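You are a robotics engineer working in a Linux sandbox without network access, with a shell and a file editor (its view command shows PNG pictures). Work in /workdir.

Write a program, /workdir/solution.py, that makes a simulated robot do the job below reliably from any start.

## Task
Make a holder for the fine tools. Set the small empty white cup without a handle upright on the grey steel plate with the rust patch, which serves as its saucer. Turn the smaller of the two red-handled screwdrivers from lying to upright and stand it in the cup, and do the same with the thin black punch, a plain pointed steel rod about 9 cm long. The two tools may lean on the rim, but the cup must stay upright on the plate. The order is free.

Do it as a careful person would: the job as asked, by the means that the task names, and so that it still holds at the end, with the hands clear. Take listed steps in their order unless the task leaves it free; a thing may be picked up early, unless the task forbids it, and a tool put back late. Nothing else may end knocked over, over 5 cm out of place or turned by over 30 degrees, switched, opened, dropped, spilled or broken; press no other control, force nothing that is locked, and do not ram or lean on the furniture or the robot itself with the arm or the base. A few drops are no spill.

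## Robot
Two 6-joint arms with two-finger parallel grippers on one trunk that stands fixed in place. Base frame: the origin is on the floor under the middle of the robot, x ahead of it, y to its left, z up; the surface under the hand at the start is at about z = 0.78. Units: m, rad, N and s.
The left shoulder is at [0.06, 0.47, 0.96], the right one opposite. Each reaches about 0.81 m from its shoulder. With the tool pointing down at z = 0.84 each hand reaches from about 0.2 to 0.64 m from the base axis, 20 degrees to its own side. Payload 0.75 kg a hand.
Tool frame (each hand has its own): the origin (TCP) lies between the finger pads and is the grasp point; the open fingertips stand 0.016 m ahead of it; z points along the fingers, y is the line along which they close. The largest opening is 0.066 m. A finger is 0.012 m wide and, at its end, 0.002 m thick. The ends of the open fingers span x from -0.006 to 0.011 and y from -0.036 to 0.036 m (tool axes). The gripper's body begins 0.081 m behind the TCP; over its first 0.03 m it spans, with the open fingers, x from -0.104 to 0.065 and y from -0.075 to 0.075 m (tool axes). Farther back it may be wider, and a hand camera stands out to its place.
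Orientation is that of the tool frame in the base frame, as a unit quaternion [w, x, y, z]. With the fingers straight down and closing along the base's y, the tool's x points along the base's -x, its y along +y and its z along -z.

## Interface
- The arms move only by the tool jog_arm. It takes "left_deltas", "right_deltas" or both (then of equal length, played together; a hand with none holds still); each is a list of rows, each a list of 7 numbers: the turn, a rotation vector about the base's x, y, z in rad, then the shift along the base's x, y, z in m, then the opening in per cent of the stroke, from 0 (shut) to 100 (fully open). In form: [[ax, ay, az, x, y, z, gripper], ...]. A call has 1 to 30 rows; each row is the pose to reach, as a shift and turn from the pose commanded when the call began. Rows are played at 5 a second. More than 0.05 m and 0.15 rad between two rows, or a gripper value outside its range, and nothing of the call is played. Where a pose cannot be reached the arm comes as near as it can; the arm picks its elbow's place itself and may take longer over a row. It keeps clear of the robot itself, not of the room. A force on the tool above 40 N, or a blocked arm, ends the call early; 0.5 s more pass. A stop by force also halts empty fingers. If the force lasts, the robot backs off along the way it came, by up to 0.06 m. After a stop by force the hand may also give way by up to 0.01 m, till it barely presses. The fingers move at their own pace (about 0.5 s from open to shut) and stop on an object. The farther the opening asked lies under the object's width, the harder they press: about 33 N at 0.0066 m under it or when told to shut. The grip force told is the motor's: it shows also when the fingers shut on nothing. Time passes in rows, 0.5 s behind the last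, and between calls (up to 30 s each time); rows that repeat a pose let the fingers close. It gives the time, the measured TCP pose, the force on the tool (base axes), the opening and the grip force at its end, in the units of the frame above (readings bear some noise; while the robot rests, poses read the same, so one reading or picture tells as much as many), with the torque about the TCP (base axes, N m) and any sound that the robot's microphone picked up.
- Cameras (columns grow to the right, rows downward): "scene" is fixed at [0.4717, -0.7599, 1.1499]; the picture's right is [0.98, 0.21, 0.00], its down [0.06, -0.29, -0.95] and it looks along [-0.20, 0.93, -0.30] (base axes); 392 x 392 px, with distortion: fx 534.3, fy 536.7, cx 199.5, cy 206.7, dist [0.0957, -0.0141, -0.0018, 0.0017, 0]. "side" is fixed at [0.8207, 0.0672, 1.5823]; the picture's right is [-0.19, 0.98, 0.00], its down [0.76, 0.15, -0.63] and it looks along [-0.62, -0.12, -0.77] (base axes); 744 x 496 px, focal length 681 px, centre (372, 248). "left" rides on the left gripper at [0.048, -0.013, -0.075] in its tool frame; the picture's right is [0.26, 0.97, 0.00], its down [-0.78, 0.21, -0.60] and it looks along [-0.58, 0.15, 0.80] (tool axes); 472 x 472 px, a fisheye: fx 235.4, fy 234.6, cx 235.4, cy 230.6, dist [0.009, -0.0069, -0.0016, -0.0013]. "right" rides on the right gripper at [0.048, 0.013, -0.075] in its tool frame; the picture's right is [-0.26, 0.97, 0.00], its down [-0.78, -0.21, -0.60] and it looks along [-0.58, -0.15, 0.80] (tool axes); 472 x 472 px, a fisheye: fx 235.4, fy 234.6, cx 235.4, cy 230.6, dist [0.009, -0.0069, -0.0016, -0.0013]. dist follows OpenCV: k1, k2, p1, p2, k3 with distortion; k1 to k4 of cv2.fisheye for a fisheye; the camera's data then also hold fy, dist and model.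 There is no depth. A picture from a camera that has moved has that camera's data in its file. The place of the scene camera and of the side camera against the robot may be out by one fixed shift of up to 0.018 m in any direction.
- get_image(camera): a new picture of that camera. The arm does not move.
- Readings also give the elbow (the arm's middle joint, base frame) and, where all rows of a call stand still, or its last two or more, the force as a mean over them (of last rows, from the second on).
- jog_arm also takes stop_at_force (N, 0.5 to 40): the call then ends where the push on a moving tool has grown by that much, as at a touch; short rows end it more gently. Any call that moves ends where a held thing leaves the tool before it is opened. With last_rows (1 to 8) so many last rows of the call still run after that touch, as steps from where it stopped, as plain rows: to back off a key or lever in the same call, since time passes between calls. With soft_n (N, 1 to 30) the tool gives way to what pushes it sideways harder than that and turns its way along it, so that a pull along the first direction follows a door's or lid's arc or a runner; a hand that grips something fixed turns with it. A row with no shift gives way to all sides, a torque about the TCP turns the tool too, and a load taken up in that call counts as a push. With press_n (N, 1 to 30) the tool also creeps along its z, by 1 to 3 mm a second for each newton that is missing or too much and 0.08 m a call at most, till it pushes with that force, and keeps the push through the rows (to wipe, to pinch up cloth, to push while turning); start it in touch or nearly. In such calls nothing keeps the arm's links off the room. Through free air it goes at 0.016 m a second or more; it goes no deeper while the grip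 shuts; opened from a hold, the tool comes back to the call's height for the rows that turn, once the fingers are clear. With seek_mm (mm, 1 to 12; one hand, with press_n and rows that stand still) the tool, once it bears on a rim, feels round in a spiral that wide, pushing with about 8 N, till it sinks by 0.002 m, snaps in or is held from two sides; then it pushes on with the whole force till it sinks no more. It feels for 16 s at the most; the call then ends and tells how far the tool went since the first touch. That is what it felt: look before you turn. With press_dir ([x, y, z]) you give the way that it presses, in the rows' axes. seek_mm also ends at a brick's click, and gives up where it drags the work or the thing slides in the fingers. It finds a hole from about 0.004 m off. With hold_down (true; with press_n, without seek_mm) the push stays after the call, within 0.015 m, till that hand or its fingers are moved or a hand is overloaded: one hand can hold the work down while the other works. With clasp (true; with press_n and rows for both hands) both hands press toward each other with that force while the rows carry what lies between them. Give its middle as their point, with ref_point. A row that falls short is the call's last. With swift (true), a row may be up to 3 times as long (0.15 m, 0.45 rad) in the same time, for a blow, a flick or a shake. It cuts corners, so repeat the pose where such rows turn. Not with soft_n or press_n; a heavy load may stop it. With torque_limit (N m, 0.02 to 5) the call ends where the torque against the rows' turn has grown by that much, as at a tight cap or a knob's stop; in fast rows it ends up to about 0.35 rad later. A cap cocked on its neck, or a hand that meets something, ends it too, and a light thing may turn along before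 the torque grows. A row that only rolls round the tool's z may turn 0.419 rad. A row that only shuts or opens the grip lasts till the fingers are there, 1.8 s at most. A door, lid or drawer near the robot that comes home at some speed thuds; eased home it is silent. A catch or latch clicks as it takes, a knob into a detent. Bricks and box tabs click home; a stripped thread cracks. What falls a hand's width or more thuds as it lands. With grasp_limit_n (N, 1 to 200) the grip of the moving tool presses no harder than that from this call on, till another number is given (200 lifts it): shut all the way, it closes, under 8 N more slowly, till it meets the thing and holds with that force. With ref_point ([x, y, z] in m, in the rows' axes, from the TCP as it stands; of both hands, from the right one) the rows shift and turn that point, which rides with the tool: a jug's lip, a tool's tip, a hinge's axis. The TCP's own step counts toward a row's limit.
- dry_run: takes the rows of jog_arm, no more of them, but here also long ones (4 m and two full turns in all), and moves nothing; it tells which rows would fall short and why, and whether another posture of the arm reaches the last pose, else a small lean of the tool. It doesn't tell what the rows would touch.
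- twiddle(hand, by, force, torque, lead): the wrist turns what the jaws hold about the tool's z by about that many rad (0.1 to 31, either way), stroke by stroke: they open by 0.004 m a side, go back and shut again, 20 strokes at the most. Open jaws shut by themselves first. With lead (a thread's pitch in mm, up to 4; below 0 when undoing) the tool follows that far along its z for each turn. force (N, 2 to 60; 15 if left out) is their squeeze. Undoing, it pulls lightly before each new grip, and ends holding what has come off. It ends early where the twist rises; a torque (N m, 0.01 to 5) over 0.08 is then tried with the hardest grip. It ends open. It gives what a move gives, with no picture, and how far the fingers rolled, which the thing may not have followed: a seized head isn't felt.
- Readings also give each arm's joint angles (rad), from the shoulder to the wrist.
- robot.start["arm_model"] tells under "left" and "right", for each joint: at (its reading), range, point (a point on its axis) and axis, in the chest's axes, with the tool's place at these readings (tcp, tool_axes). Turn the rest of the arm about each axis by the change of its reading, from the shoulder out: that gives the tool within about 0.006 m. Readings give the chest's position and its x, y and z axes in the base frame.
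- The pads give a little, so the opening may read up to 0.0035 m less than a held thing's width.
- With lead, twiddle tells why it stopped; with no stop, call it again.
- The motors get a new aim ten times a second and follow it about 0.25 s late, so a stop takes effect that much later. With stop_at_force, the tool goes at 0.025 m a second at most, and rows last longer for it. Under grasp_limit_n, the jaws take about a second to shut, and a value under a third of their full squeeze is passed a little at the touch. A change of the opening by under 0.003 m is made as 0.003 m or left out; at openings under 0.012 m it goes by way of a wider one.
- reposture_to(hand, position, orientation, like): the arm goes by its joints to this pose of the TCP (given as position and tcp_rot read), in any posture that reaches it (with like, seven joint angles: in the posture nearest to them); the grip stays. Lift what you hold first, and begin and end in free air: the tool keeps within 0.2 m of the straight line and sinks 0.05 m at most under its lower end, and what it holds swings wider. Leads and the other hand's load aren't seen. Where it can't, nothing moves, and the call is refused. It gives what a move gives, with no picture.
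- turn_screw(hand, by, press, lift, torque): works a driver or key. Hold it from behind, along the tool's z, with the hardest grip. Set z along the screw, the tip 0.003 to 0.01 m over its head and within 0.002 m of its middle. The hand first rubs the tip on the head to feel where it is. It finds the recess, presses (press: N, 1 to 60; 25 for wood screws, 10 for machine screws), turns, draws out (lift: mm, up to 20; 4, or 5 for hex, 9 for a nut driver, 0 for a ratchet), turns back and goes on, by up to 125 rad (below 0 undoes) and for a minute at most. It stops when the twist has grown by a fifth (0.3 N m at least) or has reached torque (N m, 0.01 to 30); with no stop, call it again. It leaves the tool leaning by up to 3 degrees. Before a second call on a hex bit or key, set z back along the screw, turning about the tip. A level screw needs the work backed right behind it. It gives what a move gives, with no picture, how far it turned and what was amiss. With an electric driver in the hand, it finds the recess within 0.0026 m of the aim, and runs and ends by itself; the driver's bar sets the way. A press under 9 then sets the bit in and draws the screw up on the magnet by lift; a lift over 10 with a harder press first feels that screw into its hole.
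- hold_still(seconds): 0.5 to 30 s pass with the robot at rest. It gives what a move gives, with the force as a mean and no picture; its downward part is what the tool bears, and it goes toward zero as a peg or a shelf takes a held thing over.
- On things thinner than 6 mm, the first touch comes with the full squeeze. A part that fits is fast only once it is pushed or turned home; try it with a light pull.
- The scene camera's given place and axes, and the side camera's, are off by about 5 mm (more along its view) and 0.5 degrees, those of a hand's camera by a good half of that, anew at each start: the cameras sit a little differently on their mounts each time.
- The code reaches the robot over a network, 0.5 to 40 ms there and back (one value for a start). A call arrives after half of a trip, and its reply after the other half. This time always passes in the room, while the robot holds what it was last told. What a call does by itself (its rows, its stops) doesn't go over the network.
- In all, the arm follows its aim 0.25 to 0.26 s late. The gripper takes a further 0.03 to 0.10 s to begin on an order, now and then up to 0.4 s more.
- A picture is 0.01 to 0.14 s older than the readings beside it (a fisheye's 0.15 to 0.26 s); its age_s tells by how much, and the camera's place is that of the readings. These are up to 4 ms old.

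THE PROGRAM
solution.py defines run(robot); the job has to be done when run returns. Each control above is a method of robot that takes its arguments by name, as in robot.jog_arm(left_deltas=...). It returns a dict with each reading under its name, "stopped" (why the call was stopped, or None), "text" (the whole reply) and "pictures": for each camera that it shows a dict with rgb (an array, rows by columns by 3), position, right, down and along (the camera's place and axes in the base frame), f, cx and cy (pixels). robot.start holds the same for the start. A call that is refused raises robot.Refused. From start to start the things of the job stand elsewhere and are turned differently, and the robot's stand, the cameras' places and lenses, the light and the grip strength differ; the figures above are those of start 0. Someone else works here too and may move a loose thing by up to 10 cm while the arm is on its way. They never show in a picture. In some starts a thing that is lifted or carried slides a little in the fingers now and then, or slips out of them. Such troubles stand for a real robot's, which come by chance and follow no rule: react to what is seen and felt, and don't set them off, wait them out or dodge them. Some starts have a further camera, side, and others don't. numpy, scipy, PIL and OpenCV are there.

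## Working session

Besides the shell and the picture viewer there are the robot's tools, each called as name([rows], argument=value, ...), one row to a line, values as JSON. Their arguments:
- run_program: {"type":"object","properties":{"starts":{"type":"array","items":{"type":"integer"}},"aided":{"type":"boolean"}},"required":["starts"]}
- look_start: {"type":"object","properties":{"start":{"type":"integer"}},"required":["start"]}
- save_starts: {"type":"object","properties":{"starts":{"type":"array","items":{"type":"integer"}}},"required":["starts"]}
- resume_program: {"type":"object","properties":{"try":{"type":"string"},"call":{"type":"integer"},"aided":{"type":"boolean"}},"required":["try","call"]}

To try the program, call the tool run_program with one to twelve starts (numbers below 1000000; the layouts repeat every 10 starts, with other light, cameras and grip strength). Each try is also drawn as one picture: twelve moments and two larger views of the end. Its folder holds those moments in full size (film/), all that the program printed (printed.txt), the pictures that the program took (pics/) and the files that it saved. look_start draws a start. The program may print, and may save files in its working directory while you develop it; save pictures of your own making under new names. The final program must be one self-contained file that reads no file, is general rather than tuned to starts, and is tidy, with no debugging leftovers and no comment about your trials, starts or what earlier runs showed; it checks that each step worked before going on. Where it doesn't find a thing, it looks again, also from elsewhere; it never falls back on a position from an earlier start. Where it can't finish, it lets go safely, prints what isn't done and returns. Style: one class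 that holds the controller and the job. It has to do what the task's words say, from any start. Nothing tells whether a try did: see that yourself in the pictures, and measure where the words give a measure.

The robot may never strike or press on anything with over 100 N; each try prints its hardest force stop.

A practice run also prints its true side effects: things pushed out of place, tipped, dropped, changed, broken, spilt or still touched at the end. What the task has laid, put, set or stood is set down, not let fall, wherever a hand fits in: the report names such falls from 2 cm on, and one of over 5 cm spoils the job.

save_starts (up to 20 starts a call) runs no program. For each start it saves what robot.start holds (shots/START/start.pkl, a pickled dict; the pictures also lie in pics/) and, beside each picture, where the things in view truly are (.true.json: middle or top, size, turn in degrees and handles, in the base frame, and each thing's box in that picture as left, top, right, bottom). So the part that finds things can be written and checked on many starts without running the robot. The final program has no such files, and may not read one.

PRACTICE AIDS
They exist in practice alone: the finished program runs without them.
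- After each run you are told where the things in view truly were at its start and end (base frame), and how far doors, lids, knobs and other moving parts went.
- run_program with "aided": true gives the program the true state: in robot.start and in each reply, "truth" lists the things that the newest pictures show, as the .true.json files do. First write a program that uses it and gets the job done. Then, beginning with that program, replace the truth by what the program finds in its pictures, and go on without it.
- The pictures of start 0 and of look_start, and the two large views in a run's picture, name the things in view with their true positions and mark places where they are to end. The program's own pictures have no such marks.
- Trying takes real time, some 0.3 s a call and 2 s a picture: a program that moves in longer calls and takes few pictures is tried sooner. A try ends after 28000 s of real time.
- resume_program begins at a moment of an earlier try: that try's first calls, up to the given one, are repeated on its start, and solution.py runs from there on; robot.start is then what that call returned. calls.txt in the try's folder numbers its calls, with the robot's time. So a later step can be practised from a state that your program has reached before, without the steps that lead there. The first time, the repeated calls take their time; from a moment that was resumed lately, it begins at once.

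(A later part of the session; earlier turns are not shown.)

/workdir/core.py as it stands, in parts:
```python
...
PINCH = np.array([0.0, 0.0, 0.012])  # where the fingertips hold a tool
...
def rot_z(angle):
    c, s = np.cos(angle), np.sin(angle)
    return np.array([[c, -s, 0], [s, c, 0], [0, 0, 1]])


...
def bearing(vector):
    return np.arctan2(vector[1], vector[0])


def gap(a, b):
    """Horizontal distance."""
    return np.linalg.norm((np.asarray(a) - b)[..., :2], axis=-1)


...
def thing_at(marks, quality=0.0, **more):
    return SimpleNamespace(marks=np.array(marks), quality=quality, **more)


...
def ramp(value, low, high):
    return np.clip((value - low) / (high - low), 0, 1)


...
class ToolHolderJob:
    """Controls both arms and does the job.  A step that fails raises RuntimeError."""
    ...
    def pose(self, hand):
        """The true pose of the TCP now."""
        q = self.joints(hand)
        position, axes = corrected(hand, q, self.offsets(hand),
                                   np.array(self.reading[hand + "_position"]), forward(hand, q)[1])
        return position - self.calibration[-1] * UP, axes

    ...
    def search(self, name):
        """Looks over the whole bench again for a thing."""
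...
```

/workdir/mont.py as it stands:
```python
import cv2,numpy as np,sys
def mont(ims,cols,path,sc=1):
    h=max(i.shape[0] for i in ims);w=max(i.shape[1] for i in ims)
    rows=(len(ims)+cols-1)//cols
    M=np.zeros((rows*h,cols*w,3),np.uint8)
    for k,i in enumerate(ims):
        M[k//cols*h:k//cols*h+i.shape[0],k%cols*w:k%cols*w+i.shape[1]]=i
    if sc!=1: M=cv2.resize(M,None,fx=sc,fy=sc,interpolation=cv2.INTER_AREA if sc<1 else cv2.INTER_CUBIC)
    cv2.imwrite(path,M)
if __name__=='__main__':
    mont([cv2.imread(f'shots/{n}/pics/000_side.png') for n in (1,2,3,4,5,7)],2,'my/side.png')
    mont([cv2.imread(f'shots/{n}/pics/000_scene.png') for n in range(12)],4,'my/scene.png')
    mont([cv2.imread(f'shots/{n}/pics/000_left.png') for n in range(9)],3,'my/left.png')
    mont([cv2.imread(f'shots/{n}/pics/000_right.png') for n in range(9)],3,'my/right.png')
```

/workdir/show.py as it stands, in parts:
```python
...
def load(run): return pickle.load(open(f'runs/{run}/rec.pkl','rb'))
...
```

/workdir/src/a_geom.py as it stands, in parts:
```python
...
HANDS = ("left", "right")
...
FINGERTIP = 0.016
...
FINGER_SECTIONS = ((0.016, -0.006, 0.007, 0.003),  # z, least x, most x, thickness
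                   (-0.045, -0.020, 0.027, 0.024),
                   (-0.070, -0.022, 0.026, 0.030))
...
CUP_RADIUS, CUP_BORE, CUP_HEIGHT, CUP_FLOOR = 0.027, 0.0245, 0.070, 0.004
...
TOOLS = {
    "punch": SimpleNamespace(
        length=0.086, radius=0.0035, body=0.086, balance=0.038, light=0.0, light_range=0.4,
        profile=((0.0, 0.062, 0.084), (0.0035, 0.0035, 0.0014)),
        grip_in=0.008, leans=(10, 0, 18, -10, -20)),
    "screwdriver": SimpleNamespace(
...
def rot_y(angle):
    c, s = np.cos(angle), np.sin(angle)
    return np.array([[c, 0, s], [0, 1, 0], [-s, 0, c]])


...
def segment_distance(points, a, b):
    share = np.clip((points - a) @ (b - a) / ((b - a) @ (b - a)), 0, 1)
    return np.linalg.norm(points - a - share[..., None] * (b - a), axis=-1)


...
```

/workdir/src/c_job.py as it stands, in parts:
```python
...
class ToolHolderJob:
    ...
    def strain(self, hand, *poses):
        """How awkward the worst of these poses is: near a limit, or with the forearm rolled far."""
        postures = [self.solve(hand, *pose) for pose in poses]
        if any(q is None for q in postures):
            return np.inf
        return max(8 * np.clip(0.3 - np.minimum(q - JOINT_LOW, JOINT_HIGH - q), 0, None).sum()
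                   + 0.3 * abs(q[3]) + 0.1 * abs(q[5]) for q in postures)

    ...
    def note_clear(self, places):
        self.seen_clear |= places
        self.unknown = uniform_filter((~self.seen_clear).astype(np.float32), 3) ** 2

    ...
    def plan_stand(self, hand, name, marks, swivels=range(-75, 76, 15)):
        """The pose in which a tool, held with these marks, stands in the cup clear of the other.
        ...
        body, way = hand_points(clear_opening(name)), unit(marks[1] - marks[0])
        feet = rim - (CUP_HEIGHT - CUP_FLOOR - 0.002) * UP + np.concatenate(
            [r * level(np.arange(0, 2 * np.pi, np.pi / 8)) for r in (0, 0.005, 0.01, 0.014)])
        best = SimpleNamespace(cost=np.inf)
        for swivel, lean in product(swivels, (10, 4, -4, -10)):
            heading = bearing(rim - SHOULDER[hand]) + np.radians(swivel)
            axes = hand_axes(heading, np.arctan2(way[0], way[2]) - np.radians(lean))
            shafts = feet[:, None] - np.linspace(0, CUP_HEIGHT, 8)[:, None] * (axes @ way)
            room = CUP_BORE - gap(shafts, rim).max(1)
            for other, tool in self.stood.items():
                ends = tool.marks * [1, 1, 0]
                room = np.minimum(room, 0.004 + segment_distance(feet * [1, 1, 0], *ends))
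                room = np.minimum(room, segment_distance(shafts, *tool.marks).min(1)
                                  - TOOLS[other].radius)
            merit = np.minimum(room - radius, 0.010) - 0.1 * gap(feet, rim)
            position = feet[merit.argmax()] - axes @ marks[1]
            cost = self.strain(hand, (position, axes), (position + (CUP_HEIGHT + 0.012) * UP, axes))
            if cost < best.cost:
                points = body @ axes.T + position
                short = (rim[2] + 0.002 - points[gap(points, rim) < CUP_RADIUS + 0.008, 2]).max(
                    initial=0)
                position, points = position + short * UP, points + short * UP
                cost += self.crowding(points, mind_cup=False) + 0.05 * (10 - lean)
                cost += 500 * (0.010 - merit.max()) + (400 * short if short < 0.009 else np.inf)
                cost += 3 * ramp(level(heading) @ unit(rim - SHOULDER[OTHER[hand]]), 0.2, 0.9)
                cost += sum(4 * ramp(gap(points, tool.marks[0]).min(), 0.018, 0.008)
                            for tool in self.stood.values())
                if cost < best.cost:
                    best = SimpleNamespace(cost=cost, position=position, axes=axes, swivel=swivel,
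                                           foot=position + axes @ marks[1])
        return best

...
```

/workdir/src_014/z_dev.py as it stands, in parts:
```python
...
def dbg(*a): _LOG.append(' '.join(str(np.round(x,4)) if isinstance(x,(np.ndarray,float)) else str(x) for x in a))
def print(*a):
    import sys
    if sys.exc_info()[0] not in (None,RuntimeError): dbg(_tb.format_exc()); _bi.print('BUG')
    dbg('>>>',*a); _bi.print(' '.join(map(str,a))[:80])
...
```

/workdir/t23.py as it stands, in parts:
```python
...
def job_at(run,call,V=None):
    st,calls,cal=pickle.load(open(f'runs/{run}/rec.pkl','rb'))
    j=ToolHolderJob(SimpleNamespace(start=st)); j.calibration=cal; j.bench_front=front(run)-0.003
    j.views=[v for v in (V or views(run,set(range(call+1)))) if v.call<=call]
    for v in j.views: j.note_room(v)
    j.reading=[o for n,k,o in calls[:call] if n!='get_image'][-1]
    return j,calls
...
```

```bash
cd /workdir && cat src/a_geom.py; cat build.sh; cat src/z_dev.py
```

```text
"""Sets the white cup on the rusty plate and stands the punch and the small screwdriver in it.

The arms' readings are off by constant joint offsets.  These are fitted from how the texture of
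the bench mat shifts between pictures of the hand cameras, so that all things can be measured,
and all moves planned, in the true base frame.
"""
from functools import cache, partial
from itertools import combinations, product
from types import SimpleNamespace

import cv2
import numpy as np
from scipy.ndimage import minimum_filter, uniform_filter
from scipy.optimize import least_squares
from scipy.spatial import KDTree
from scipy.spatial.transform import Rotation

# The robot.  Joints: waist, shoulder, elbow, forearm roll, wrist pitch, wrist roll.
HANDS = ("left", "right")
SIDE = {"left": 1, "right": -1}
OTHER = {"left": "right", "right": "left"}
SHOULDER = {hand: np.array([0.06, 0.47 * SIDE[hand], 0.96]) for hand in HANDS}
UPPER_ARM, UPPER_ARM_BEND, FOREARM, HAND_LENGTH = 0.30585, 0.19595, 0.3, 0.1997
JOINT_LOW = np.array([-3.0, -1.7, 0.7, -2.95, 0.25, -2.95])  # clear of stops and singularities
JOINT_HIGH = np.array([3.0, 1.15, 2.8, 2.95, 2.1, 2.95])
JOINT_FRICTION = np.array([3.5, 11.5, 7.5, 3.5, 4.0, 4.0]) / 1000  # half the dead band, rad
JOINT_SAG = np.array([0.0, -0.018, -0.008, 0.0, 0.0, 0.0])  # command minus reading at rest
STROKE = 0.066
FINGERTIP = 0.016
PINCH = np.array([0.0, 0.0, 0.012])  # where the fingertips hold a tool
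FINGER_SECTIONS = ((0.016, -0.006, 0.007, 0.003),  # z, least x, most x, thickness
                   (-0.045, -0.020, 0.027, 0.024),
                   (-0.070, -0.022, 0.026, 0.030))
HAND_BOXES = (((-0.022, 0.022), (-0.075, 0.075), (-0.100, -0.072)),  # rail
              ((-0.104, -0.050), (-0.028, 0.028), (-0.125, -0.090)),  # housing
              ((0.035, 0.065), (-0.025, 0.025), (-0.098, -0.070)),  # camera
              ((-0.035, 0.035), (-0.030, 0.030), (-0.230, -0.100)))  # wrist
STAND_FRONT, STAND_TOP = 0.17, 0.833

# The bench and the things of the job.
BENCH_Z = 0.78
BENCH_AREA = (0.19, 0.70, -0.60, 0.48)  # least and most x, least and most y
MAT_COLOUR = (0.375, 0.222)  # the logs of green over red and of green over blue
CUP_RADIUS, CUP_BORE, CUP_HEIGHT, CUP_FLOOR = 0.027, 0.0245, 0.070, 0.004
PLATE_SIZE, PLATE_HEIGHT = np.array([0.110, 0.080]), 0.008
# Lengths run from the butt: body is the part of the tool's own colour, profile gives radii.
# light is the log of the body's brightness over the mat's; leans are those of a grasping hand.
TOOLS = {
    "punch": SimpleNamespace(
        length=0.086, radius=0.0035, body=0.086, balance=0.038, light=0.0, light_range=0.4,
        profile=((0.0, 0.062, 0.084), (0.0035, 0.0035, 0.0014)),
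        grip_in=0.008, leans=(10, 0, 18, -10, -20)),
    "screwdriver": SimpleNamespace(
        length=0.088, radius=0.006, body=0.060, balance=0.038, light=0.1, light_range=0.8,
        profile=((0.0, 0.0595, 0.0605), (0.0055, 0.0055, 0.0015)),
        grip_in=0.009, leans=(20, 10, 0, -10, -20))}
UP = np.array([0.0, 0.0, 1.0])


# ---------------------------------------------------------------------------------- geometry

def rot_y(angle):
    c, s = np.cos(angle), np.sin(angle)
    return np.array([[c, 0, s], [0, 1, 0], [-s, 0, c]])


def rot_z(angle):
    c, s = np.cos(angle), np.sin(angle)
    return np.array([[c, -s, 0], [s, c, 0], [0, 0, 1]])


def turn(rotvec):
    return cv2.Rodrigues(np.array(rotvec, float))[0]


def turn_between(start, end):
    return Rotation.from_matrix(end @ start.T).as_rotvec()


def unit(vector):
    return vector / np.linalg.norm(vector, axis=-1, keepdims=True)


def aligning(start, end):
    """The least rotation that turns one direction into another."""
    axis = np.cross(unit(start), unit(end))
    return turn(unit(axis + 1e-12) * np.arctan2(np.linalg.norm(axis), unit(start) @ unit(end)))


def level(angle):
    """The horizontal unit vector of that bearing."""
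    return np.stack([np.cos(angle), np.sin(angle), np.zeros_like(angle, float)], -1)


def bearing(vector):
    return np.arctan2(vector[1], vector[0])


def gap(a, b):
    """Horizontal distance."""
    return np.linalg.norm((np.asarray(a) - b)[..., :2], axis=-1)


def at_height(point, z):
    return np.array([point[0], point[1], z])


def segment_distance(points, a, b):
    share = np.clip((points - a) @ (b - a) / ((b - a) @ (b - a)), 0, 1)
    return np.linalg.norm(points - a - share[..., None] * (b - a), axis=-1)


def hand_axes(heading, tilt):
    """Tool axes with the fingers swung from straight down toward heading, the camera behind."""
    return rot_z(heading) @ rot_y(-tilt) @ np.diag([-1.0, 1.0, -1.0])


def elbow_at(hand, q):
    return SHOULDER[hand] + rot_z(q[0]) @ rot_y(q[1] + UPPER_ARM_BEND)[:, 2] * UPPER_ARM


def forward(hand, q):
    """Position and axes of the TCP at these joint angles."""
    forearm = rot_z(q[0]) @ rot_y(q[1] + q[2])
    axes = forearm @ rot_z(q[3]) @ rot_y(q[4]) @ rot_z(q[5])
    return elbow_at(hand, q) + forearm[:, 2] * FOREARM + axes[:, 2] * HAND_LENGTH, axes


def inverse(hand, position, axes):
    """Joint angles for a TCP pose, elbow up and wrist pitched down; None beyond reach."""
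    wrist = position - axes[:, 2] * HAND_LENGTH - SHOULDER[hand]
    cosine = (wrist @ wrist - UPPER_ARM ** 2 - FOREARM ** 2) / (2 * UPPER_ARM * FOREARM)
    if abs(cosine) > 1:
        return None
    bend = np.arccos(cosine)
    pitch = (np.arctan2(np.hypot(*wrist[:2]), wrist[2])
             - np.arctan2(FOREARM * np.sin(bend), UPPER_ARM + FOREARM * cosine))
    rest = (rot_z(bearing(wrist)) @ rot_y(pitch + bend)).T @ axes
    return np.array([bearing(wrist), pitch - UPPER_ARM_BEND, bend + UPPER_ARM_BEND,
                     bearing(rest[:, 2]), np.arccos(np.clip(rest[2, 2], -1, 1)),
                     np.arctan2(rest[2, 1], -rest[2, 0])])


def inverse_position(hand, position, q):
    """The first three joints of q changed so that the TCP comes to position; None if it can't."""
    q = q.copy()
    for _ in range(12):
        here = forward(hand, q)[0]
        if np.linalg.norm(position - here) < 2e-4:
            return q
        jacobian = np.array([forward(hand, q + step)[0] - here for step in 1e-4 * np.eye(6)[:3]])
        q[:3] += np.clip(np.linalg.lstsq(jacobian.T / 1e-4, position - here, 1e-3)[0], -0.3, 0.3)
    return None


def friction(hand, q, way):
    """How far commands have to lead joints that move that way.  Lifting a far hand takes more."""
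    reach = min(gap(forward(hand, q)[0], SHOULDER[hand]), 0.55)
    return way * JOINT_FRICTION + np.eye(6)[1] * (way[1] - 1) * 0.042 * (reach - 0.27)


def read_joints(reading, hand):
    q, mirror = reading[hand + "_joint angles"], -SIDE[hand]
    return np.array([mirror * q[0], q[1], q[3], mirror * q[4], q[5], mirror * q[6]])


def corrected(hand, q, offsets, position, axes):
    """Where a frame on the hand truly is that the motors' angles q put at position and axes."""
    (read_at, read_axes), (true_at, true_axes) = forward(hand, q), forward(hand, q + offsets)
    error = true_axes @ read_axes.T
    return true_at + error @ (position - read_at), error @ axes


def finger_points(opening, side):
    """Points that outline one finger, in the tool frame."""
    corners = np.array([(x, side * (opening / 2 + y), z) for z, low, high, thick in FINGER_SECTIONS
                        for x in (low, high) for y in (0, thick)])
    between = [corners[:-4] * (1 - share) + corners[4:] * share for share in (0.2, 0.45, 0.7)]
    return np.concatenate([corners] + between)


def hand_parts(opening):
    """For each convex part of the hand, points that outline it in the tool frame."""
    boxes = [np.array(list(product(*[np.linspace(low, high, 2 + int((high - low) / 0.05))
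                                     for low, high in box]))) for box in HAND_BOXES]
    return [finger_points(opening, 1), finger_points(opening, -1)] + boxes


def hand_points(opening):
    return np.concatenate(hand_parts(opening))


# ----------------------------------------------------------------------------------- cameras

def to_pixels(view, points):
    """Projects points of the base frame through the fisheye of a hand camera."""
    local = (points - view.position) @ view.axes
    radius = np.hypot(local[..., 0], local[..., 1]) + 1e-12
    angle = np.minimum(np.arctan2(radius, local[..., 2]), 1.45)
    bent = angle * np.polyval(np.r_[view.dist[::-1], 1], angle * angle)
    return local[..., :2] * (bent / radius)[..., None] * view.focal + view.centre


def hit_level(origin, rays, z):
    return origin + rays * ((z - origin[..., 2]) / np.minimum(rays[..., 2], -1e-3))[..., None]


def read_pixels(image, pixels):
    """The values of an image at these places; zero outside it."""
    flat = pixels.reshape(-1, 2).astype(np.float32)
    grid = np.resize(flat, (len(flat) // 1024 + 1, 1024, 2))
    values = cv2.remap(image, grid, None, cv2.INTER_LINEAR).reshape(-1, *image.shape[2:])
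    return values[:len(flat)].reshape(pixels.shape[:-1] + image.shape[2:])


def sample(view, image, points):
    """The values of an image of that view where it shows the points."""
    return read_pixels(image, to_pixels(view, points))


def bench_grid(cell, z, area=BENCH_AREA):
    x, y = np.meshgrid(np.arange(*area[:2], cell), np.arange(*area[2:], cell), indexing="ij")
    return np.stack([x, y, np.full_like(x, z)], -1)


def footprint(view, points):
    """How much of a level surface at these points one pixel covers, in m."""
    offset = points - view.position
    return (offset ** 2).sum(-1) / np.maximum(-offset[..., 2], 1e-3) / view.focal[0]


def blur(image, sigma):
    return cv2.GaussianBlur(image.astype(np.float32), (0, 0), sigma)


def masked_blur(image, mask, sigma):
    return blur(image * mask, sigma) / (blur(mask, sigma) + 1e-6)


def grown(mask, pixels):
    disc = cv2.getStructuringElement(cv2.MORPH_ELLIPSE, (2 * abs(pixels) + 1,) * 2)
    return (cv2.dilate if pixels > 0 else cv2.erode)(mask.astype(np.uint8), disc) > 0


def covered(view, solids, margin):
    """The pixels that convex solids, each given by points, hide in a view."""
    mask = np.zeros(view.light.shape, np.uint8)
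    for points in solids:
        cv2.fillConvexPoly(mask, cv2.convexHull(to_pixels(view, points).astype(np.int32)), 1)
    return grown(mask, margin)


def make_view(picture, hand, reading, cast=(0.0, 0.0)):
    """A picture of a hand camera, with its lens, its stated pose and its colour measures."""
    u, _, v = np.linalg.svd(np.array([picture[axis] for axis in ("right", "down", "along")]).T)
    view = SimpleNamespace(
        hand=hand, q=read_joints(reading, hand), opening=reading[hand + "_opening"],
        stated=(np.array(picture["position"], float), u @ v),
        focal=np.array([picture["f"], picture.get("fy", picture["f"])]),
        centre=np.array([picture["cx"], picture["cy"]]),
        dist=np.array(picture.get("dist", np.zeros(4)), float)[:4])
    view.position, view.axes = view.stated
    logs = np.log(blur(np.asarray(picture["rgb"]), 0.7) + 4)
    view.light = logs.mean(2)
    view.green = logs[..., 1] - logs[..., 0] - cast[0]  # high on the mat, 0 on grey, low on red
    view.warm = logs[..., 1] - logs[..., 2] - cast[1]  # negative on blue, high on wood and brass

    rows, columns = np.indices(view.light.shape)
    inside = np.hypot(columns - view.centre[0], rows - view.centre[1]) < 1.03 * view.focal[0]
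    tcp, axes = forward(hand, view.q)
    fingers = [tcp + finger_points(view.opening, side) @ axes.T for side in (1, -1)]
    view.free = np.float32(inside & ~covered(view, fingers, 8) & (rows < 0.86 * len(rows)))
    view.mat = (inside & (blur(view.green, 1) > 0.22) & (blur(view.warm, 1) > 0.02)
                & (view.light > np.log(18))).astype(np.float32)
    view.light -= np.median(view.light[view.mat > 0]) if view.mat.mean() > 0.03 else np.log(60)
    return view


def colour_cast(view):
    """By how much a camera's two colour measures are off, judged by the mat."""
    if view.mat.mean() < 0.05:
        return 0.0, 0.0
    return [float(np.median(measure[view.mat > 0])) - usual
            for measure, usual in zip((view.green, view.warm), MAT_COLOUR)]


# ------------------------------------------------------------------------------- calibration

TEXTURE_CELL, TEXTURE_PATCH = 0.0015, 16
# Expected errors: per hand six joint offsets and the camera's turn and shift; the bench's height.
CALIBRATION_SPREAD = np.r_[2 * ([0.015, 0.01, 0.01, 0.05, 0.05, 0.06] + 3 * [0.004] + 3 * [0.002]),
                           0.003]


def hand_errors(calibration, hand):
    """Joint offsets, camera turn and camera shift of one hand."""
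    start = 12 * HANDS.index(hand)
    return np.split(calibration[start:start + 12], [6, 9])


def camera_pose(view, calibration):
    offsets, camera_turn, camera_shift = hand_errors(calibration, view.hand)
    position, axes = corrected(view.hand, view.q, offsets, *view.stated)
    return position + axes @ camera_shift - calibration[-1] * UP, axes @ turn(camera_turn)


def mat_texture(view, grid):
    """The mat's fine mottling as seen from above, and where it is known."""
    known = sample(view, grown(view.mat > 0, -3).astype(np.float32), grid) > 0.99
    known = (known & (footprint(view, grid) < 0.003)).astype(np.float32)
    shade = sample(view, view.light - 0.3 * view.green, grid)
    return (masked_blur(shade, known, 1.1) - masked_blur(shade, known, 6)) * known, known


def match_textures(first, second, grid, reach):
    """Pairs of bench points at which two textures show the same spot of the mat."""
    (texture, known), (other, other_known) = first, second
    half, search = TEXTURE_PATCH, int(reach / TEXTURE_CELL)
    padded = cv2.copyMakeBorder(other, *[search] * 4, cv2.BORDER_CONSTANT)
    cover = np.minimum(*[cv2.blur(mask, (2 * half + 1,) * 2) for mask in (known, other_known)])
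    found = []
    for i, j in product(*[range(half, size - half, half) for size in known.shape]):
        if cover[i, j] < 0.65:
            continue
        patch = texture[i - half:i + half + 1, j - half:j + half + 1]
        around = padded[i - half:i + half + 1 + 2 * search, j - half:j + half + 1 + 2 * search]
        score = cv2.matchTemplate(around, patch, cv2.TM_CCORR_NORMED)
        a, b = np.unravel_index(score.argmax(), score.shape)
        if score[a, b] > 0.5 and 0 < min(a, b) and max(a, b) < 2 * search:
            fine = [(low - high) / (2 * (low + high - 2 * top) - 1e-9)
                    for low, top, high in (score[a - 1:a + 2, b], score[a, b - 1:b + 2])]
            shift = (np.array([a, b]) + fine - search) * TEXTURE_CELL
            found.append((grid[i, j], grid[i, j] + np.r_[shift, 0]))
    if len(found) < 7:
        return None
    found = np.array(found)
    ends = [np.ascontiguousarray(found[:, k, :2] * 1000, np.float32) for k in (0, 1)]
    agree = cv2.estimateAffine2D(*ends, ransacReprojThreshold=1.5 + 40 * reach)[1].ravel() > 0
    return found[agree] if agree.sum() >= max(7, 0.4 * len(found)) else None


def tie_views(first, second, points):
    """Turns matched bench points into rays of the two cameras, which outlast a calibration."""
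    views = (first, second)
    spread = np.hypot(*[footprint(view, points[:, k]) for k, view in enumerate(views)])
    return SimpleNamespace(
        views=views, spread=0.0002 + 0.3 * spread, weight=min(1.0, np.sqrt(12 / len(points))),
        rays=[unit(points[:, k] - view.position) @ view.axes for k, view in enumerate(views)])


def fit_calibration(ties, calibration):
    """The errors of arms, cameras and bench height under which the tied rays meet on the bench."""
    views = {id(view): view for tie in ties for view in tie.views}

    def misses(errors):
        poses = {key: camera_pose(view, errors) for key, view in views.items()}
        out = []
        for tie in ties:
            hits = [hit_level(poses[id(view)][0], rays @ poses[id(view)][1].T, BENCH_Z)
                    for view, rays in zip(tie.views, tie.rays)]
            out.append((hits[0] - hits[1])[:, :2] / tie.spread[:, None])
        return np.concatenate(out)

    weights = np.concatenate([np.full(len(tie.spread), tie.weight) for tie in ties])
    for limit in (30.0, 4.0, 2.0):
        trust = weights / np.sqrt(1 + (misses(calibration) ** 2).sum(1) / limit ** 2)
        fit = least_squares(
            lambda x: np.r_[(misses(x) * trust[:, None]).ravel(), x / CALIBRATION_SPREAD],
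            calibration, x_scale=CALIBRATION_SPREAD, max_nfev=2)
        calibration = fit.x
    return calibration
#!/bin/bash
cd /workdir
cat src/a_geom.py src/b_see.py src/c_job.py > core.py
case $1 in
 final) cp core.py solution.py;;
 aid) { cat core.py; echo "AID=True"; cat src/z_dev.py; } > solution.py;;
 *) { cat core.py; echo "AID=False"; cat src/z_dev.py; } > solution.py;;
esac
python3 -c "import ast;ast.parse(open('solution.py').read())"


# ======== development only
import pickle as _pk, traceback as _tb, time as _tm, builtins as _bi
_LOG=[]
def dbg(*a): _LOG.append(' '.join(str(np.round(x,4)) if isinstance(x,(np.ndarray,float)) else str(x) for x in a))
def print(*a):
    import sys
    if sys.exc_info()[0] not in (None,RuntimeError): dbg(_tb.format_exc()); _bi.print('BUG')
    dbg('>>>',*a); _bi.print(' '.join(map(str,a))[:80])
class _Rec:
    def __init__(s,r): s.r=r; s.start=r.start; s.Refused=r.Refused; s.calls=[]; s.truth={}; s.note(r.start)
    def note(s,o):
        for t in o.get('truth',[]): s.truth[t['name']]=t
    def __getattr__(s,n):
        f=getattr(s.r,n)
        def g(**k):
            o=f(**k); s.note(o); s.calls.append((n,k,o))
            x=[l for l in o['text'].split('\n') if not l.startswith(('left_','right_','chest','t:','stops so far')) and 'joints allow' not in l]
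            if n!='get_image' and (x or o.get('stopped')): dbg('  !!',len(s.calls),n,x)
            return o
        return g
_JOB=[]
def _n(): return len(_JOB[0].robot.calls)
def _wrap(name,show=None):
    f=getattr(ToolHolderJob,name)
    def g(self,*a,**k):
        r=f(self,*a,**k)
        dbg(len(self.robot.calls),name,*show(self,a,r))
        return r
    g.__name__=name
    setattr(ToolHolderJob,name,g)
def _wrapf(name):
    f=globals()[name]
    def g(*a,**k):
        r=f(*a,**k)
        dbg('     ',name,[x for x in a if isinstance(x,(str,float))],r and (round(float(r.quality),2),r.marks.round(4).tolist()))
        return r
    globals()[name]=g
for _f in('find_cup','find_held_cup','find_plate','find_lying_tool','find_held_tool','find_standing_tool'): _wrapf(_f)
def _err(s,a,r):
    p,R=s.pose(a[0]); return [a[0],a[1].round(3),'err',((p-a[1])*1000).round(1),np.degrees(turn_between(a[2],R)).round(1),'F',s.reading[a[0]+'_contact_force'],'t',s.reading['t']]
for _f in('move','travel','touch_down'): _wrap(_f,_err)
_NM={'cup':'soap cup','plate':'steel plate','punch':'centre punch','screwdriver':'small screwdriver'}
_wrap('grip',lambda s,a,r:[a,r,s.reading[a[0]+'_grip_force']])
_wrap('look',lambda s,a,r:[a,'ties',len(s.ties),'dz',round(s.calibration[-1]*1000,1),'op',s.reading[a[0]+'_opening']])
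_wrap('approach',lambda s,a,r:[a[0],r.choice,float(r.cost)])
_wrap('update',lambda s,a,r:[a[0],float(r),'truth',s.robot.truth.get(_NM[a[0]],{}).get('centre')])
def _held(s,a,r):
    h=s.held[a[0]]; t=s.robot.truth.get(_NM[h.name],{}).get('centre'); m=s.in_base(a[0],h.marks).mean(0)
    return [h.name,float(r),'mid',m,'truth',t,'d',t and (1000*(np.array(t)-m)).round(1)]
_wrap('update_held',_held)
_wrap('aim_at_cup',lambda s,a,r:[a,float(r.cost),'foot',s.in_base(a[0],s.held[a[0]].marks)[1]-s.things['cup'].marks[1]])
_wrap('regain',lambda s,a,r:[a,s.adrift,(s.joints(a[0])-s.aim[a[0]]).round(3)])
_wrap('hover',lambda s,a,r:[a,r.swivel,float(r.cost),'tilt',float(np.degrees(np.arccos(-r.axes[2,2])).round())])
_wrap('inspect',lambda s,a,r:[s.steps_left()])
_wrap('survey',lambda s,a,r:[len(s.ties),s.bench_front,np.degrees(s.offsets('left')).round(1),np.degrees(s.offsets('right')).round(1),{k:(v.marks.mean(0).round(3).tolist(),round(float(v.quality),2)) for k,v in s.things.items()}])
def run(robot):
    r=_Rec(robot); job=None; t0=_tm.process_time()
    try:
        job=ToolHolderJob(r); _JOB[:]=[job]; job.run()
    except Exception: dbg(_tb.format_exc()); _bi.print(_tb.format_exc()[-150:])
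    dbg('cpu',_tm.process_time()-t0)
    open('dbg.txt','w').write('\n'.join(_LOG)+'\n')
    _pk.dump((robot.start,r.calls,job.calibration),open('rec.pkl','wb'))
```

```bash
cd /workdir && cat t37.py; cat t23.py; cat har.py | head -50; python3 t37.py 013 014 2>&1 | cut -c1-220 | head -30
```

```text
import glob,re,sys,numpy as np
for f in sorted(sum([glob.glob(f'runs/{r}_*/dbg.txt') for r in sys.argv[1:]],[])):
    L=open(f).read().split('\n'); out=[]
    for i,l in enumerate(L):
        m=re.match(r"\d+ aim_at_cup \('(\w+)', '(\w+)'\) (\S+)",l)
        if m:
            hv=[x for x in L[:i] if ' hover ' in x][-1].split(')')[1].split()
            mv=[x for x in L[i:i+24] if ' move ' in x][:2]
            e=[re.search(r'err \[(.*?)\]',x)[1].split()[2] for x in mv]
            out.append(f"{m[1][0]}{m[2][0]} c{float(m[3]):.0f} sw{hv[0]} t{hv[-1][:-2]} z{e[-1]}")
    print(f[5:-8],' | '.join(out))
from har import *
import sys,core
from scipy.ndimage import distance_transform_edt
def job_at(run,call,V=None):
    st,calls,cal=pickle.load(open(f'runs/{run}/rec.pkl','rb'))
    j=ToolHolderJob(SimpleNamespace(start=st)); j.calibration=cal; j.bench_front=front(run)-0.003
    j.views=[v for v in (V or views(run,set(range(call+1)))) if v.call<=call]
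    for v in j.views: j.note_room(v)
    j.reading=[o for n,k,o in calls[:call] if n!='get_image'][-1]
    return j,calls
def top(j):
    u=~j.seen_clear; h=np.where(u.any(2),u.shape[2]-np.argmax(u[...,::-1],2),0)
    im=cv2.applyColorMap((h*255/14).astype(np.uint8),cv2.COLORMAP_JET); im[h==0]=(40,40,40)
    return cv2.resize(im[::-1,::-1],None,fx=8,fy=8,interpolation=cv2.INTER_NEAREST)
if __name__=='__main__':
    run=sys.argv[1]; V=views(run); ims=[]
    for er in (0,3):
        for v in V:
            if er: v.mat=grown(v.mat>0,-er).astype(np.float32)
        for c in (18,72,527):
            j,calls=job_at(run,c,V); ims.append(top(j))
    ims=[ims[i] for i in (0,3,1,4,2,5)]
    mont(ims,2,'my/v.png',1)
    o=calls[527][2]; print(o['left_position'],o['left_tcp_rot']); p,R=forward('left',read_joints(o,'left')); print(R)
import pickle,numpy as np,cv2,glob,time,os
from core import *
from mont import mont
np.set_printoptions(precision=4,suppress=True,linewidth=200)
NAMES={'cup':'soap cup','plate':'steel plate','punch':'centre punch','screwdriver':'small screwdriver'}
def views(run,only=None):
    st,calls,cal=pickle.load(open(f'runs/{run}/rec.pkl','rb'))
    rd=st; out=[]; tr={t['name']:t for t in st.get('truth',[])}
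    cast={h:colour_cast(make_view(st['pictures'][h],h,st)) for h in HANDS}
    for i,(n,k,o) in enumerate(calls,1):
        for t in o.get('truth',[]): tr[t['name']]=t
        if n=='jog_arm': rd=o
        if n!='get_image' or k['camera'] not in HANDS or (only and i not in only): continue
        v=make_view(o['pictures'][k['camera']],k['camera'],rd,cast[k['camera']])
        v.position,v.axes=camera_pose(v,cal); v.rgb=o['pictures'][k['camera']]['rgb']; v.call=i; v.run=run
        v.truth={a:tr[b] for a,b in NAMES.items() if b in tr}; v.shown={a for a,b in NAMES.items() if b in [t['name'] for t in o.get('truth',[])]}
        p,R=corrected(v.hand,v.q,hand_errors(cal,v.hand)[0],*forward(v.hand,v.q)); v.tcp=p-cal[-1]*UP; v.tool=R
        out.append(v)
    return out
def draw(v,pts,col=(0,255,255),im=None,sc=1):
    if im is None:
        im=np.ascontiguousarray(v.rgb[...,::-1])
        if sc!=1: im=cv2.resize(im,None,fx=sc,fy=sc,interpolation=cv2.INTER_CUBIC)
    for u in to_pixels(v,np.reshape(pts,(-1,3))): cv2.circle(im,tuple(np.round((u+0.5)*sc-0.5).astype(int)),0 if sc==1 else 1,col,-1)
    return im

def front(run):
    return float([l for l in open(f'runs/{run}/dbg.txt') if ' survey ' in l][0].split()[3])+0.003
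013_start100 rp c1 sw-15 t70 z-0.1 | ls c4 sw30 t74 z0.3 | rs c5 sw45 t66 z-0.4
013_start101 rp c1 sw45 t70 z-2.2 | ls c8 sw-15 t66 z-1.3
013_start102 rp c1 sw30 t70 z-1.5 | ls c11 sw-30 t79 z4.2
013_start103 lp c2 sw-30 t70 z2.8 | ls c4 sw-30 t66 z-0.1
013_start104 rp c1 sw45 t70 z-1.9 | ls c13 sw-15 t74 z0.3
013_start105 lp c2 sw30 t70 z-1.4 | ls c5 sw30 t66 z0.4
013_start106 lp c2 sw-30 t76 z2.7 | ls c8 sw-15 t80 z2.6
013_start107 lp c1 sw-30 t70 z-1.1 | ls c2 sw-30 t66 z-0.7
013_start108 rp c1 sw45 t70 z-0.9 | ls c10 sw-15 t80 z1.6
013_start109 rp c1 sw30 t66 z-0.5 | ls c7 sw-30 t66 z0.7
014_start210 lp c1 sw-30 t70 z1.2 | ls c6 sw-30 t66 z-3.3
014_start211 rp c1 sw45 t70 z-1. | ls c8 sw-15 t66 z-2.
014_start215 lp c2 sw-30 t70 z-0.7 | ls c4 sw-45 t53 z-1.6
014_start216 lp c2 sw-30 t76 z0.4 | ls c9 sw30 t66 z-3.1
014_start217 rp c1 sw45 t61 z-1.4 | ls c8 sw-15 t68 z-0.4
014_start218 rp c1 sw60 t83 z-0.1 | ls c10 sw-15 t61 z1.2
014_start222 rp c1 sw30 t70 z0.9 | ls c10 sw-30 t69 z-1.8
014_start224 rp c1 sw45 t80 z0.5 | ls c14 sw-15 t80 z10.1 | rs c5 sw30 t66 z0.8
```

```bash
cd /workdir && cat > t38.py <<'EOF'
import glob,re,sys,pickle,ast,numpy as np
from core import *
for f in sorted(sum([glob.glob(f'runs/{r}*/dbg.txt') for r in sys.argv[1:]],[])):
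    L=open(f).read().split('\n'); st,calls,cal=pickle.load(open(f[:-7]+'rec.pkl','rb'))
    j=ToolHolderJob(SimpleNamespace(start=st)); j.calibration=cal
    for i,l in enumerate(L):
        m=re.match(r"\d+ aim_at_cup \('(\w+)', 'screwdriver'\) (\S+)",l)
        if not m: continue
        sp=[x for x in L[:i] if "find_standing_tool ['punch']" in x]
        if not sp: continue
        pm=np.array(ast.literal_eval(sp[-1].split('] ',1)[1])[1])
        cu=[x for x in L[:i] if "find_cup [" in x and 'None' not in x][-1]
        rim=np.array(ast.literal_eval(cu.split('] ',1)[1])[1])[1]
        mv=[x for x in L[i:i+24] if ' move ' in x][:2]
        if len(mv)<2: continue
        n=int(mv[1].split()[0]); j.reading=calls[n-1][2]; p,R=j.pose(m[1])
        ez=re.search(r'err \[(.*?)\]',mv[1])[1].split()[2]
        h=bearing(R[:,2]); b=(pm[0]-(p+R@PINCH))@rot_z(h)*1000
        print(f[5:-8],m[1][0],'c%.0f'%float(m[2]),'cup',rim[:2].round(2),'head %.0f'%np.degrees(h),'butt brg %.0f'%np.degrees(bearing(pm[0]-rim)),'r %.0f z %.0f'%(1000*gap(pm[0],rim),1000*(pm[0,2]-rim[2])),'rel',b.round(),'ez',ez)
EOF
python3 t38.py 010 013 014 2>&1 | cut -c1-160 | head -50
```

```text
010_start0 l c4 cup [ 0.47 -0.07] head -23 butt brg -8 r 23 z 13 rel [23. 14. -4.] ez 1.1
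010_start1 l c5 cup [ 0.43 -0.13] head -28 butt brg -36 r 26 z 14 rel [ 26. -18.   1.] ez -2.
010_start4 l c8 cup [ 0.51 -0.15] head -39 butt brg -41 r 25 z 17 rel [ 34. -14.  -0.] ez -0.7
010_start5 l c4 cup [ 0.46 -0.02] head -6 butt brg -14 r 25 z 17 rel [ 25. -15.  -2.] ez 4.
010_start6 l c10 cup [ 0.34 -0.19] head -37 butt brg 139 r 7 z 18 rel [-11. -10. -11.] ez 12.2
010_start6 l c9 cup [ 0.34 -0.19] head -37 butt brg 120 r 3 z 19 rel [-16.  -9.  -8.] ez 10.5
010_start6 l c10 cup [ 0.34 -0.19] head -97 butt brg 127 r 5 z 18 rel [  3. -13.   4.] ez 0.1
010_start7 l c5 cup [ 0.45 -0.09] head -25 butt brg -16 r 26 z 15 rel [29. 17. -3.] ez 2.2
010_start9 l c5 cup [ 0.45 -0.1 ] head -25 butt brg -28 r 26 z 17 rel [ 26. -15.   1.] ez 0.7
013_start100 l c4 cup [ 0.47 -0.07] head -23 butt brg 31 r 22 z 15 rel [22. 26. -1.] ez 0.3
013_start100 r c5 cup [ 0.47 -0.07] head 89 butt brg 33 r 26 z 12 rel [ 24. -21.  -6.] ez -0.4
013_start101 l c8 cup [ 0.43 -0.13] head -73 butt brg 86 r 24 z 16 rel [-32.  -2.  -0.] ez -1.3
013_start102 l c11 cup [ 0.51 -0.09] head -81 butt brg 72 r 24 z 13 rel [-33.  -4. -15.] ez 4.2
013_start103 l c4 cup [ 0.46 -0.1 ] head -85 butt brg -90 r 25 z 16 rel [25.  7. -2.] ez -0.1
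013_start104 l c13 cup [ 0.51 -0.16] head -70 butt brg 79 r 24 z 14 rel [-20.  -3.  -3.] ez 0.3
013_start105 l c5 cup [ 0.46 -0.02] head -21 butt brg -25 r 23 z 15 rel [28.  6. -3.] ez 0.4
013_start106 l c8 cup [ 0.36 -0.18] head -80 butt brg 78 r 27 z 15 rel [-18.   2.  -3.] ez 2.6
013_start107 l c2 cup [ 0.45 -0.08] head -85 butt brg -97 r 24 z 14 rel [ 25. -13.  -3.] ez -0.7
013_start108 l c10 cup [ 0.4  -0.18] head -77 butt brg 88 r 24 z 15 rel [-19.  -5.  -1.] ez 1.6
013_start109 l c7 cup [ 0.45 -0.1 ] head -85 butt brg 71 r 28 z 12 rel [-35.   3.  -7.] ez 0.7
014_start210 l c6 cup [ 0.47 -0.07] head -83 butt brg -89 r 26 z 15 rel [ 21. -14.   1.] ez -3.3
014_start211 l c8 cup [ 0.43 -0.13] head -73 butt brg 90 r 27 z 13 rel [-35.   1.  -1.] ez -2.
014_start215 l c4 cup [ 0.46 -0.03] head -96 butt brg -90 r 23 z 17 rel [20. -1. -0.] ez -1.6
014_start216 l c9 cup [ 0.36 -0.18] head -35 butt brg 100 r 3 z 19 rel [-16. -10.   4.] ez -3.1
014_start217 l c8 cup [ 0.45 -0.08] head -70 butt brg 93 r 24 z 15 rel [-24.   1.  -3.] ez -0.4
014_start218 l c10 cup [ 0.39 -0.18] head -78 butt brg 99 r 23 z 17 rel [-27.  14.  -2.] ez 1.2
014_start222 l c10 cup [ 0.51 -0.09] head -81 butt brg 76 r 25 z 13 rel [-23.  -1.  -3.] ez -1.8
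014_start224 l c14 cup [ 0.51 -0.15] head -70 butt brg 78 r 24 z 15 rel [-20.   9. -12.] ez 10.1
014_start224 r c5 cup [ 0.5  -0.15] head 65 butt brg 78 r 23 z 16 rel [23. -5. -2.] ez 0.8
```

```bash
cd /workdir && cp -r src src_015pre && python3 - <<'EOF'
import re
p='src/a_geom.py'; s=open(p).read()
s=s.replace('''def hand_parts(opening):
''','''def finger_clearance(points, opening):
    """How far points of the tool frame stay from fingers that come down with the camera first."""
    sections, _, most_x, thickness = np.array(FINGER_SECTIONS[::-1]).T
    x, y, z = np.moveaxis(points, -1, 0)
    return np.max([x - np.interp(z, sections, most_x), z - FINGERTIP,
                   np.abs(y) - opening / 2 - np.interp(z, sections, thickness)], axis=0)


def hand_parts(opening):
''')
open(p,'w').write(s)
p='src/c_job.py'; s=open(p).read()
old=s[s.index('            room = CUP_BORE - gap(shafts, rim).max(1)\n'):s.index('            cost = self.strain(hand, (position, axes), (position + (CUP_HEIGHT + 0.012)')]
new='''            room, fouling = CUP_BORE - gap(shafts, rim).max(1), np.zeros(len(feet))
            for other, tool in self.stood.items():
                ends, thickness = tool.marks * [1, 1, 0], TOOLS[other].radius
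                room = np.minimum(room, 0.004 + segment_distance(feet * [1, 1, 0], *ends))
                room = np.minimum(room, segment_distance(shafts, *tool.marks).min(1) - thickness)
                butt = (tool.marks[0] - feet) @ axes + marks[1]
                fouling += ramp(finger_clearance(butt, 2 * radius) - thickness, 0.008, -0.004)
            drawback = (500 * np.maximum(0.010 + radius - room, 0) + 50 * gap(feet, rim)
                        + 10 * fouling)
            position = feet[drawback.argmin()] - axes @ marks[1]
'''
s=s.replace(old,new)
s=s.replace('''                cost += 500 * (0.010 - merit.max()) + (400 * short if short < 0.009 else np.inf)
''','''                cost += drawback.min() + (400 * short if short < 0.009 else np.inf)
''')
s=s.replace('''                cost += sum(4 * ramp(gap(points, tool.marks[0]).min(), 0.018, 0.008)
                            for tool in self.stood.values())
''','')
open(p,'w').write(s)
EOF
./build.sh dev; grep -n "def ramp" -A4 core.py
cat > t39.py <<'EOF'
import glob,re,sys,pickle,ast,numpy as np
from t23 import *
from multiprocessing import Pool
def one(f):
    L=open(f).read().split('\n'); run=f[5:-8]; out=[]
    for i,l in enumerate(L):
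        m=re.match(r"(\d+) aim_at_cup \('(\w+)', 'screwdriver'\) (\S+)",l)
        if not m: continue
        sp=[x for x in L[:i] if "find_standing_tool ['punch']" in x]
        if not sp: continue
        pm=np.array(ast.literal_eval(sp[-1].split('] ',1)[1])[1])
        cu=[x for x in L[:i] if "find_cup [" in x and 'None' not in x][-1]
        cm=np.array(ast.literal_eval(cu.split('] ',1)[1])[1])
        j,calls=job_at(run,int(m[1])); j.things['cup']=thing_at(cm); j.stood={'punch':thing_at(pm)}
        j.note_clear(gap(j.room,cm[1])<0.045)
        pickle.dump((j.calibration,j.bench_front,j.seen_clear,j.seen_mat,cm,pm,j.reading,j.robot.start),open(f'my/case_{run}.pkl','wb'))
        return run
if __name__=='__main__':
    fs=sorted(sum([glob.glob(f'runs/{r}*/dbg.txt') for r in sys.argv[1:]],[]))
    print(Pool(4).map(one,fs))
EOF
nproc; time python3 t39.py 010_start6 013 014 2>&1 | tail -5 | cut -c1-400
```

```text
417:def ramp(value, low, high):
418-    return np.clip((value - low) / (high - low), 0, 1)
419-
420-
421-def all_pairs(first, second):
2
['010_start6', '013_start100', '013_start101', '013_start102', '013_start103', '013_start104', '013_start105', '013_start106', '013_start107', '013_start108', '013_start109', '014_start210', '014_start211', '014_start215', '014_start216', '014_start217', '014_start218', '014_start222', '014_start224']
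real	0m9.944s
user	0m15.281s
sys	0m2.883s
```

```bash
cd /workdir && cat > t40.py <<'EOF'
import glob,sys,pickle
from har import *
def load(f):
    cal,fr,sc,sm,cm,pm,rd,st=pickle.load(open(f,'rb'))
    j=ToolHolderJob(SimpleNamespace(start=st)); j.calibration=cal; j.bench_front=fr; j.seen_mat=sm; j.note_clear(sc); j.reading=rd
    j.things['cup']=thing_at(cm); j.stood={'punch':thing_at(pm)}
    return j,cm,pm
def marks_for(name,lean):
    k=TOOLS[name]; return PINCH+np.outer(np.array([0,k.length])-k.grip_in,rot_y(-np.radians(lean))[:,0])
if __name__=='__main__':
  for f in sorted(glob.glob('my/case_*.pkl')):
    j,cm,pm=load(f); out=[]
    for hand,lean in product(HANDS,(20,10)):
        mk=marks_for('screwdriver',lean); s=j.plan_stand(hand,'screwdriver',mk)
        if s.cost==np.inf: out.append('   -   '); continue
        cl=finger_clearance((pm[0]-s.position)@s.axes,0.012)-0.0035
        sh=segment_distance(np.linspace(*(s.position+mk@s.axes.T),20),*pm).min()-0.0095
        out.append(f"{hand[0]}{lean} c{s.cost:4.1f} sw{s.swivel:3d} t{np.degrees(np.arccos(-s.axes[2,2])):.0f} cl{cl*1000:3.0f} sh{sh*1000:3.0f}")
    print(f[8:-4].replace('start',''),' | '.join(out))
EOF
python3 t40.py | cut -c1-200
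```

```text
010_6 l20 c 9.0 sw 15 t80 cl  8 sh -2 | l10 c 8.7 sw-30 t84 cl  8 sh  1 | r20 c 4.9 sw 60 t74 cl  9 sh  7 | r10 c 5.0 sw 60 t84 cl  8 sh  7
013_100 l20 c 3.6 sw 30 t66 cl 15 sh  9 | l10 c 4.1 sw 15 t84 cl 17 sh  9 | r20 c 2.5 sw 30 t66 cl 11 sh  8 | r10 c 2.7 sw 45 t76 cl 10 sh  8
013_101 l20 c 6.6 sw 15 t80 cl 11 sh  3 | l10 c 6.9 sw 15 t84 cl  8 sh  3 | r20 c 4.0 sw 75 t60 cl  9 sh  6 | r10 c 4.2 sw 45 t70 cl 10 sh  7
013_102 l20 c 6.9 sw 15 t80 cl  8 sh  3 | l10 c 7.7 sw 15 t76 cl 13 sh  1 | r20 c 4.1 sw 45 t60 cl  9 sh  5 | r10 c 4.2 sw 45 t70 cl 10 sh  5
013_103 l20 c 4.4 sw-30 t60 cl 13 sh  5 | l10 c 4.7 sw-30 t70 cl  9 sh  8 | r20 c 4.9 sw-30 t60 cl 16 sh  7 | r10 c 5.1 sw-30 t70 cl 16 sh  7
013_104 l20 c 9.4 sw-15 t74 cl  8 sh  4 | l10 c 8.4 sw-15 t84 cl  8 sh  4 | r20 c 4.7 sw 45 t66 cl 12 sh  4 | r10 c 4.6 sw 45 t76 cl 13 sh  4
013_105 l20 c 4.8 sw 30 t60 cl  9 sh  6 | l10 c 5.0 sw-30 t76 cl 14 sh  5 | r20 c 4.2 sw 60 t60 cl  8 sh  7 | r10 c 4.3 sw 45 t70 cl  8 sh  5
013_106 l20 c 5.4 sw 30 t74 cl 12 sh  6 | l10 c 6.2 sw 30 t84 cl 12 sh  6 | r20 c 3.1 sw 45 t60 cl 10 sh  6 | r10 c 3.2 sw 45 t70 cl 11 sh  6
013_107 l20 c 2.8 sw-30 t66 cl 12 sh  9 | l10 c 3.3 sw-15 t76 cl 12 sh  9 | r20 c 4.0 sw-30 t74 cl  9 sh  8 | r10 c 4.7 sw-45 t84 cl 11 sh  8
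013_108 l20 c 7.8 sw 15 t74 cl 12 sh  2 | l10 c 7.3 sw 15 t76 cl  9 sh  2 | r20 c 4.2 sw 60 t60 cl 10 sh  4 | r10 c 4.3 sw 45 t70 cl 10 sh  4
013_109 l20 c 6.2 sw 15 t80 cl 10 sh  4 | l10 c 6.9 sw-15 t76 cl  8 sh  1 | r20 c 4.1 sw 45 t60 cl 13 sh  5 | r10 c 4.3 sw 45 t70 cl 14 sh  5
014_210 l20 c 4.3 sw-30 t60 cl 10 sh  4 | l10 c 4.8 sw-30 t70 cl 11 sh  4 | r20 c 5.8 sw-30 t74 cl  8 sh  5 | r10 c 5.9 sw-15 t70 cl 14 sh  2
014_211 l20 c 6.7 sw 30 t74 cl 13 sh  4 | l10 c 7.6 sw 30 t84 cl 13 sh  4 | r20 c 4.0 sw 30 t66 cl  9 sh  5 | r10 c 3.9 sw 45 t70 cl  8 sh  5
014_215 l20 c 4.3 sw-30 t60 cl 11 sh  8 | l10 c 4.9 sw 30 t70 cl 10 sh  5 | r20 c 4.8 sw-30 t60 cl 14 sh  5 | r10 c 5.0 sw-30 t70 cl 14 sh  5
014_216 l20 c 8.5 sw-15 t80 cl  8 sh  3 | l10 c 8.6 sw-15 t84 cl  8 sh  1 | r20 c 5.0 sw 60 t74 cl  9 sh  6 | r10 c 5.0 sw 60 t84 cl  8 sh  4
014_217 l20 c 5.9 sw 30 t74 cl 12 sh  6 | l10 c 6.8 sw 30 t84 cl 12 sh  6 | r20 c 3.3 sw 45 t66 cl 13 sh  6 | r10 c 3.4 sw 45 t76 cl 14 sh  6
014_218 l20 c 7.0 sw 15 t74 cl  8 sh  4 | l10 c 7.3 sw 15 t84 cl  8 sh  4 | r20 c 4.4 sw 45 t60 cl  8 sh  4 | r10 c 4.5 sw 45 t70 cl 10 sh  4
014_222 l20 c 6.4 sw 15 t80 cl  8 sh  5 | l10 c 8.1 sw 15 t84 cl 11 sh  6 | r20 c 4.0 sw 60 t60 cl 13 sh  5 | r10 c 4.1 sw 30 t76 cl 12 sh  5
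014_224 l20 c 9.4 sw-15 t74 cl  9 sh  3 | l10 c 8.5 sw-15 t84 cl  9 sh  3 | r20 c 4.4 sw 60 t66 cl 15 sh  5 | r10 c 4.5 sw 60 t76 cl 16 sh  5
```

```bash
cd /workdir && python3 lint.py | grep -v "kw once" | head; awk 'length>100' core.py | head; sed -n '/def plan_stand/,/return best/p' src/c_job.py
```

```text
    def plan_stand(self, hand, name, marks, swivels=range(-75, 76, 15)):
        """The pose in which a tool, held with these marks, stands in the cup clear of the other.

        The fingers stay just over the rim, and off the side from which the other hand watches."""
        rim, radius = self.things["cup"].marks[1], TOOLS[name].radius
        body, way = hand_points(clear_opening(name)), unit(marks[1] - marks[0])
        feet = rim - (CUP_HEIGHT - CUP_FLOOR - 0.002) * UP + np.concatenate(
            [r * level(np.arange(0, 2 * np.pi, np.pi / 8)) for r in (0, 0.005, 0.01, 0.014)])
        best = SimpleNamespace(cost=np.inf)
        for swivel, lean in product(swivels, (10, 4, -4, -10)):
            heading = bearing(rim - SHOULDER[hand]) + np.radians(swivel)
            axes = hand_axes(heading, np.arctan2(way[0], way[2]) - np.radians(lean))
            shafts = feet[:, None] - np.linspace(0, CUP_HEIGHT, 8)[:, None] * (axes @ way)
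            room, fouling = CUP_BORE - gap(shafts, rim).max(1), np.zeros(len(feet))
            for other, tool in self.stood.items():
                ends, thickness = tool.marks * [1, 1, 0], TOOLS[other].radius
                room = np.minimum(room, 0.004 + segment_distance(feet * [1, 1, 0], *ends))
                room = np.minimum(room, segment_distance(shafts, *tool.marks).min(1) - thickness)
                butt = (tool.marks[0] - feet) @ axes + marks[1]
                fouling += ramp(finger_clearance(butt, 2 * radius) - thickness, 0.008, -0.004)
            drawback = (500 * np.maximum(0.010 + radius - room, 0) + 50 * gap(feet, rim)
                        + 10 * fouling)
            position = feet[drawback.argmin()] - axes @ marks[1]
            cost = self.strain(hand, (position, axes), (position + (CUP_HEIGHT + 0.012) * UP, axes))
            if cost < best.cost:
                points = body @ axes.T + position
                short = (rim[2] + 0.002 - points[gap(points, rim) < CUP_RADIUS + 0.008, 2]).max(
                    initial=0)
                position, points = position + short * UP, points + short * UP
                cost += self.crowding(points, mind_cup=False) + 0.05 * (10 - lean)
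                cost += drawback.min() + (400 * short if short < 0.009 else np.inf)
                cost += 3 * ramp(level(heading) @ unit(rim - SHOULDER[OTHER[hand]]), 0.2, 0.9)
                if cost < best.cost:
                    best = SimpleNamespace(cost=cost, position=position, axes=axes, swivel=swivel,
                                           foot=position + axes @ marks[1])
        return best
```

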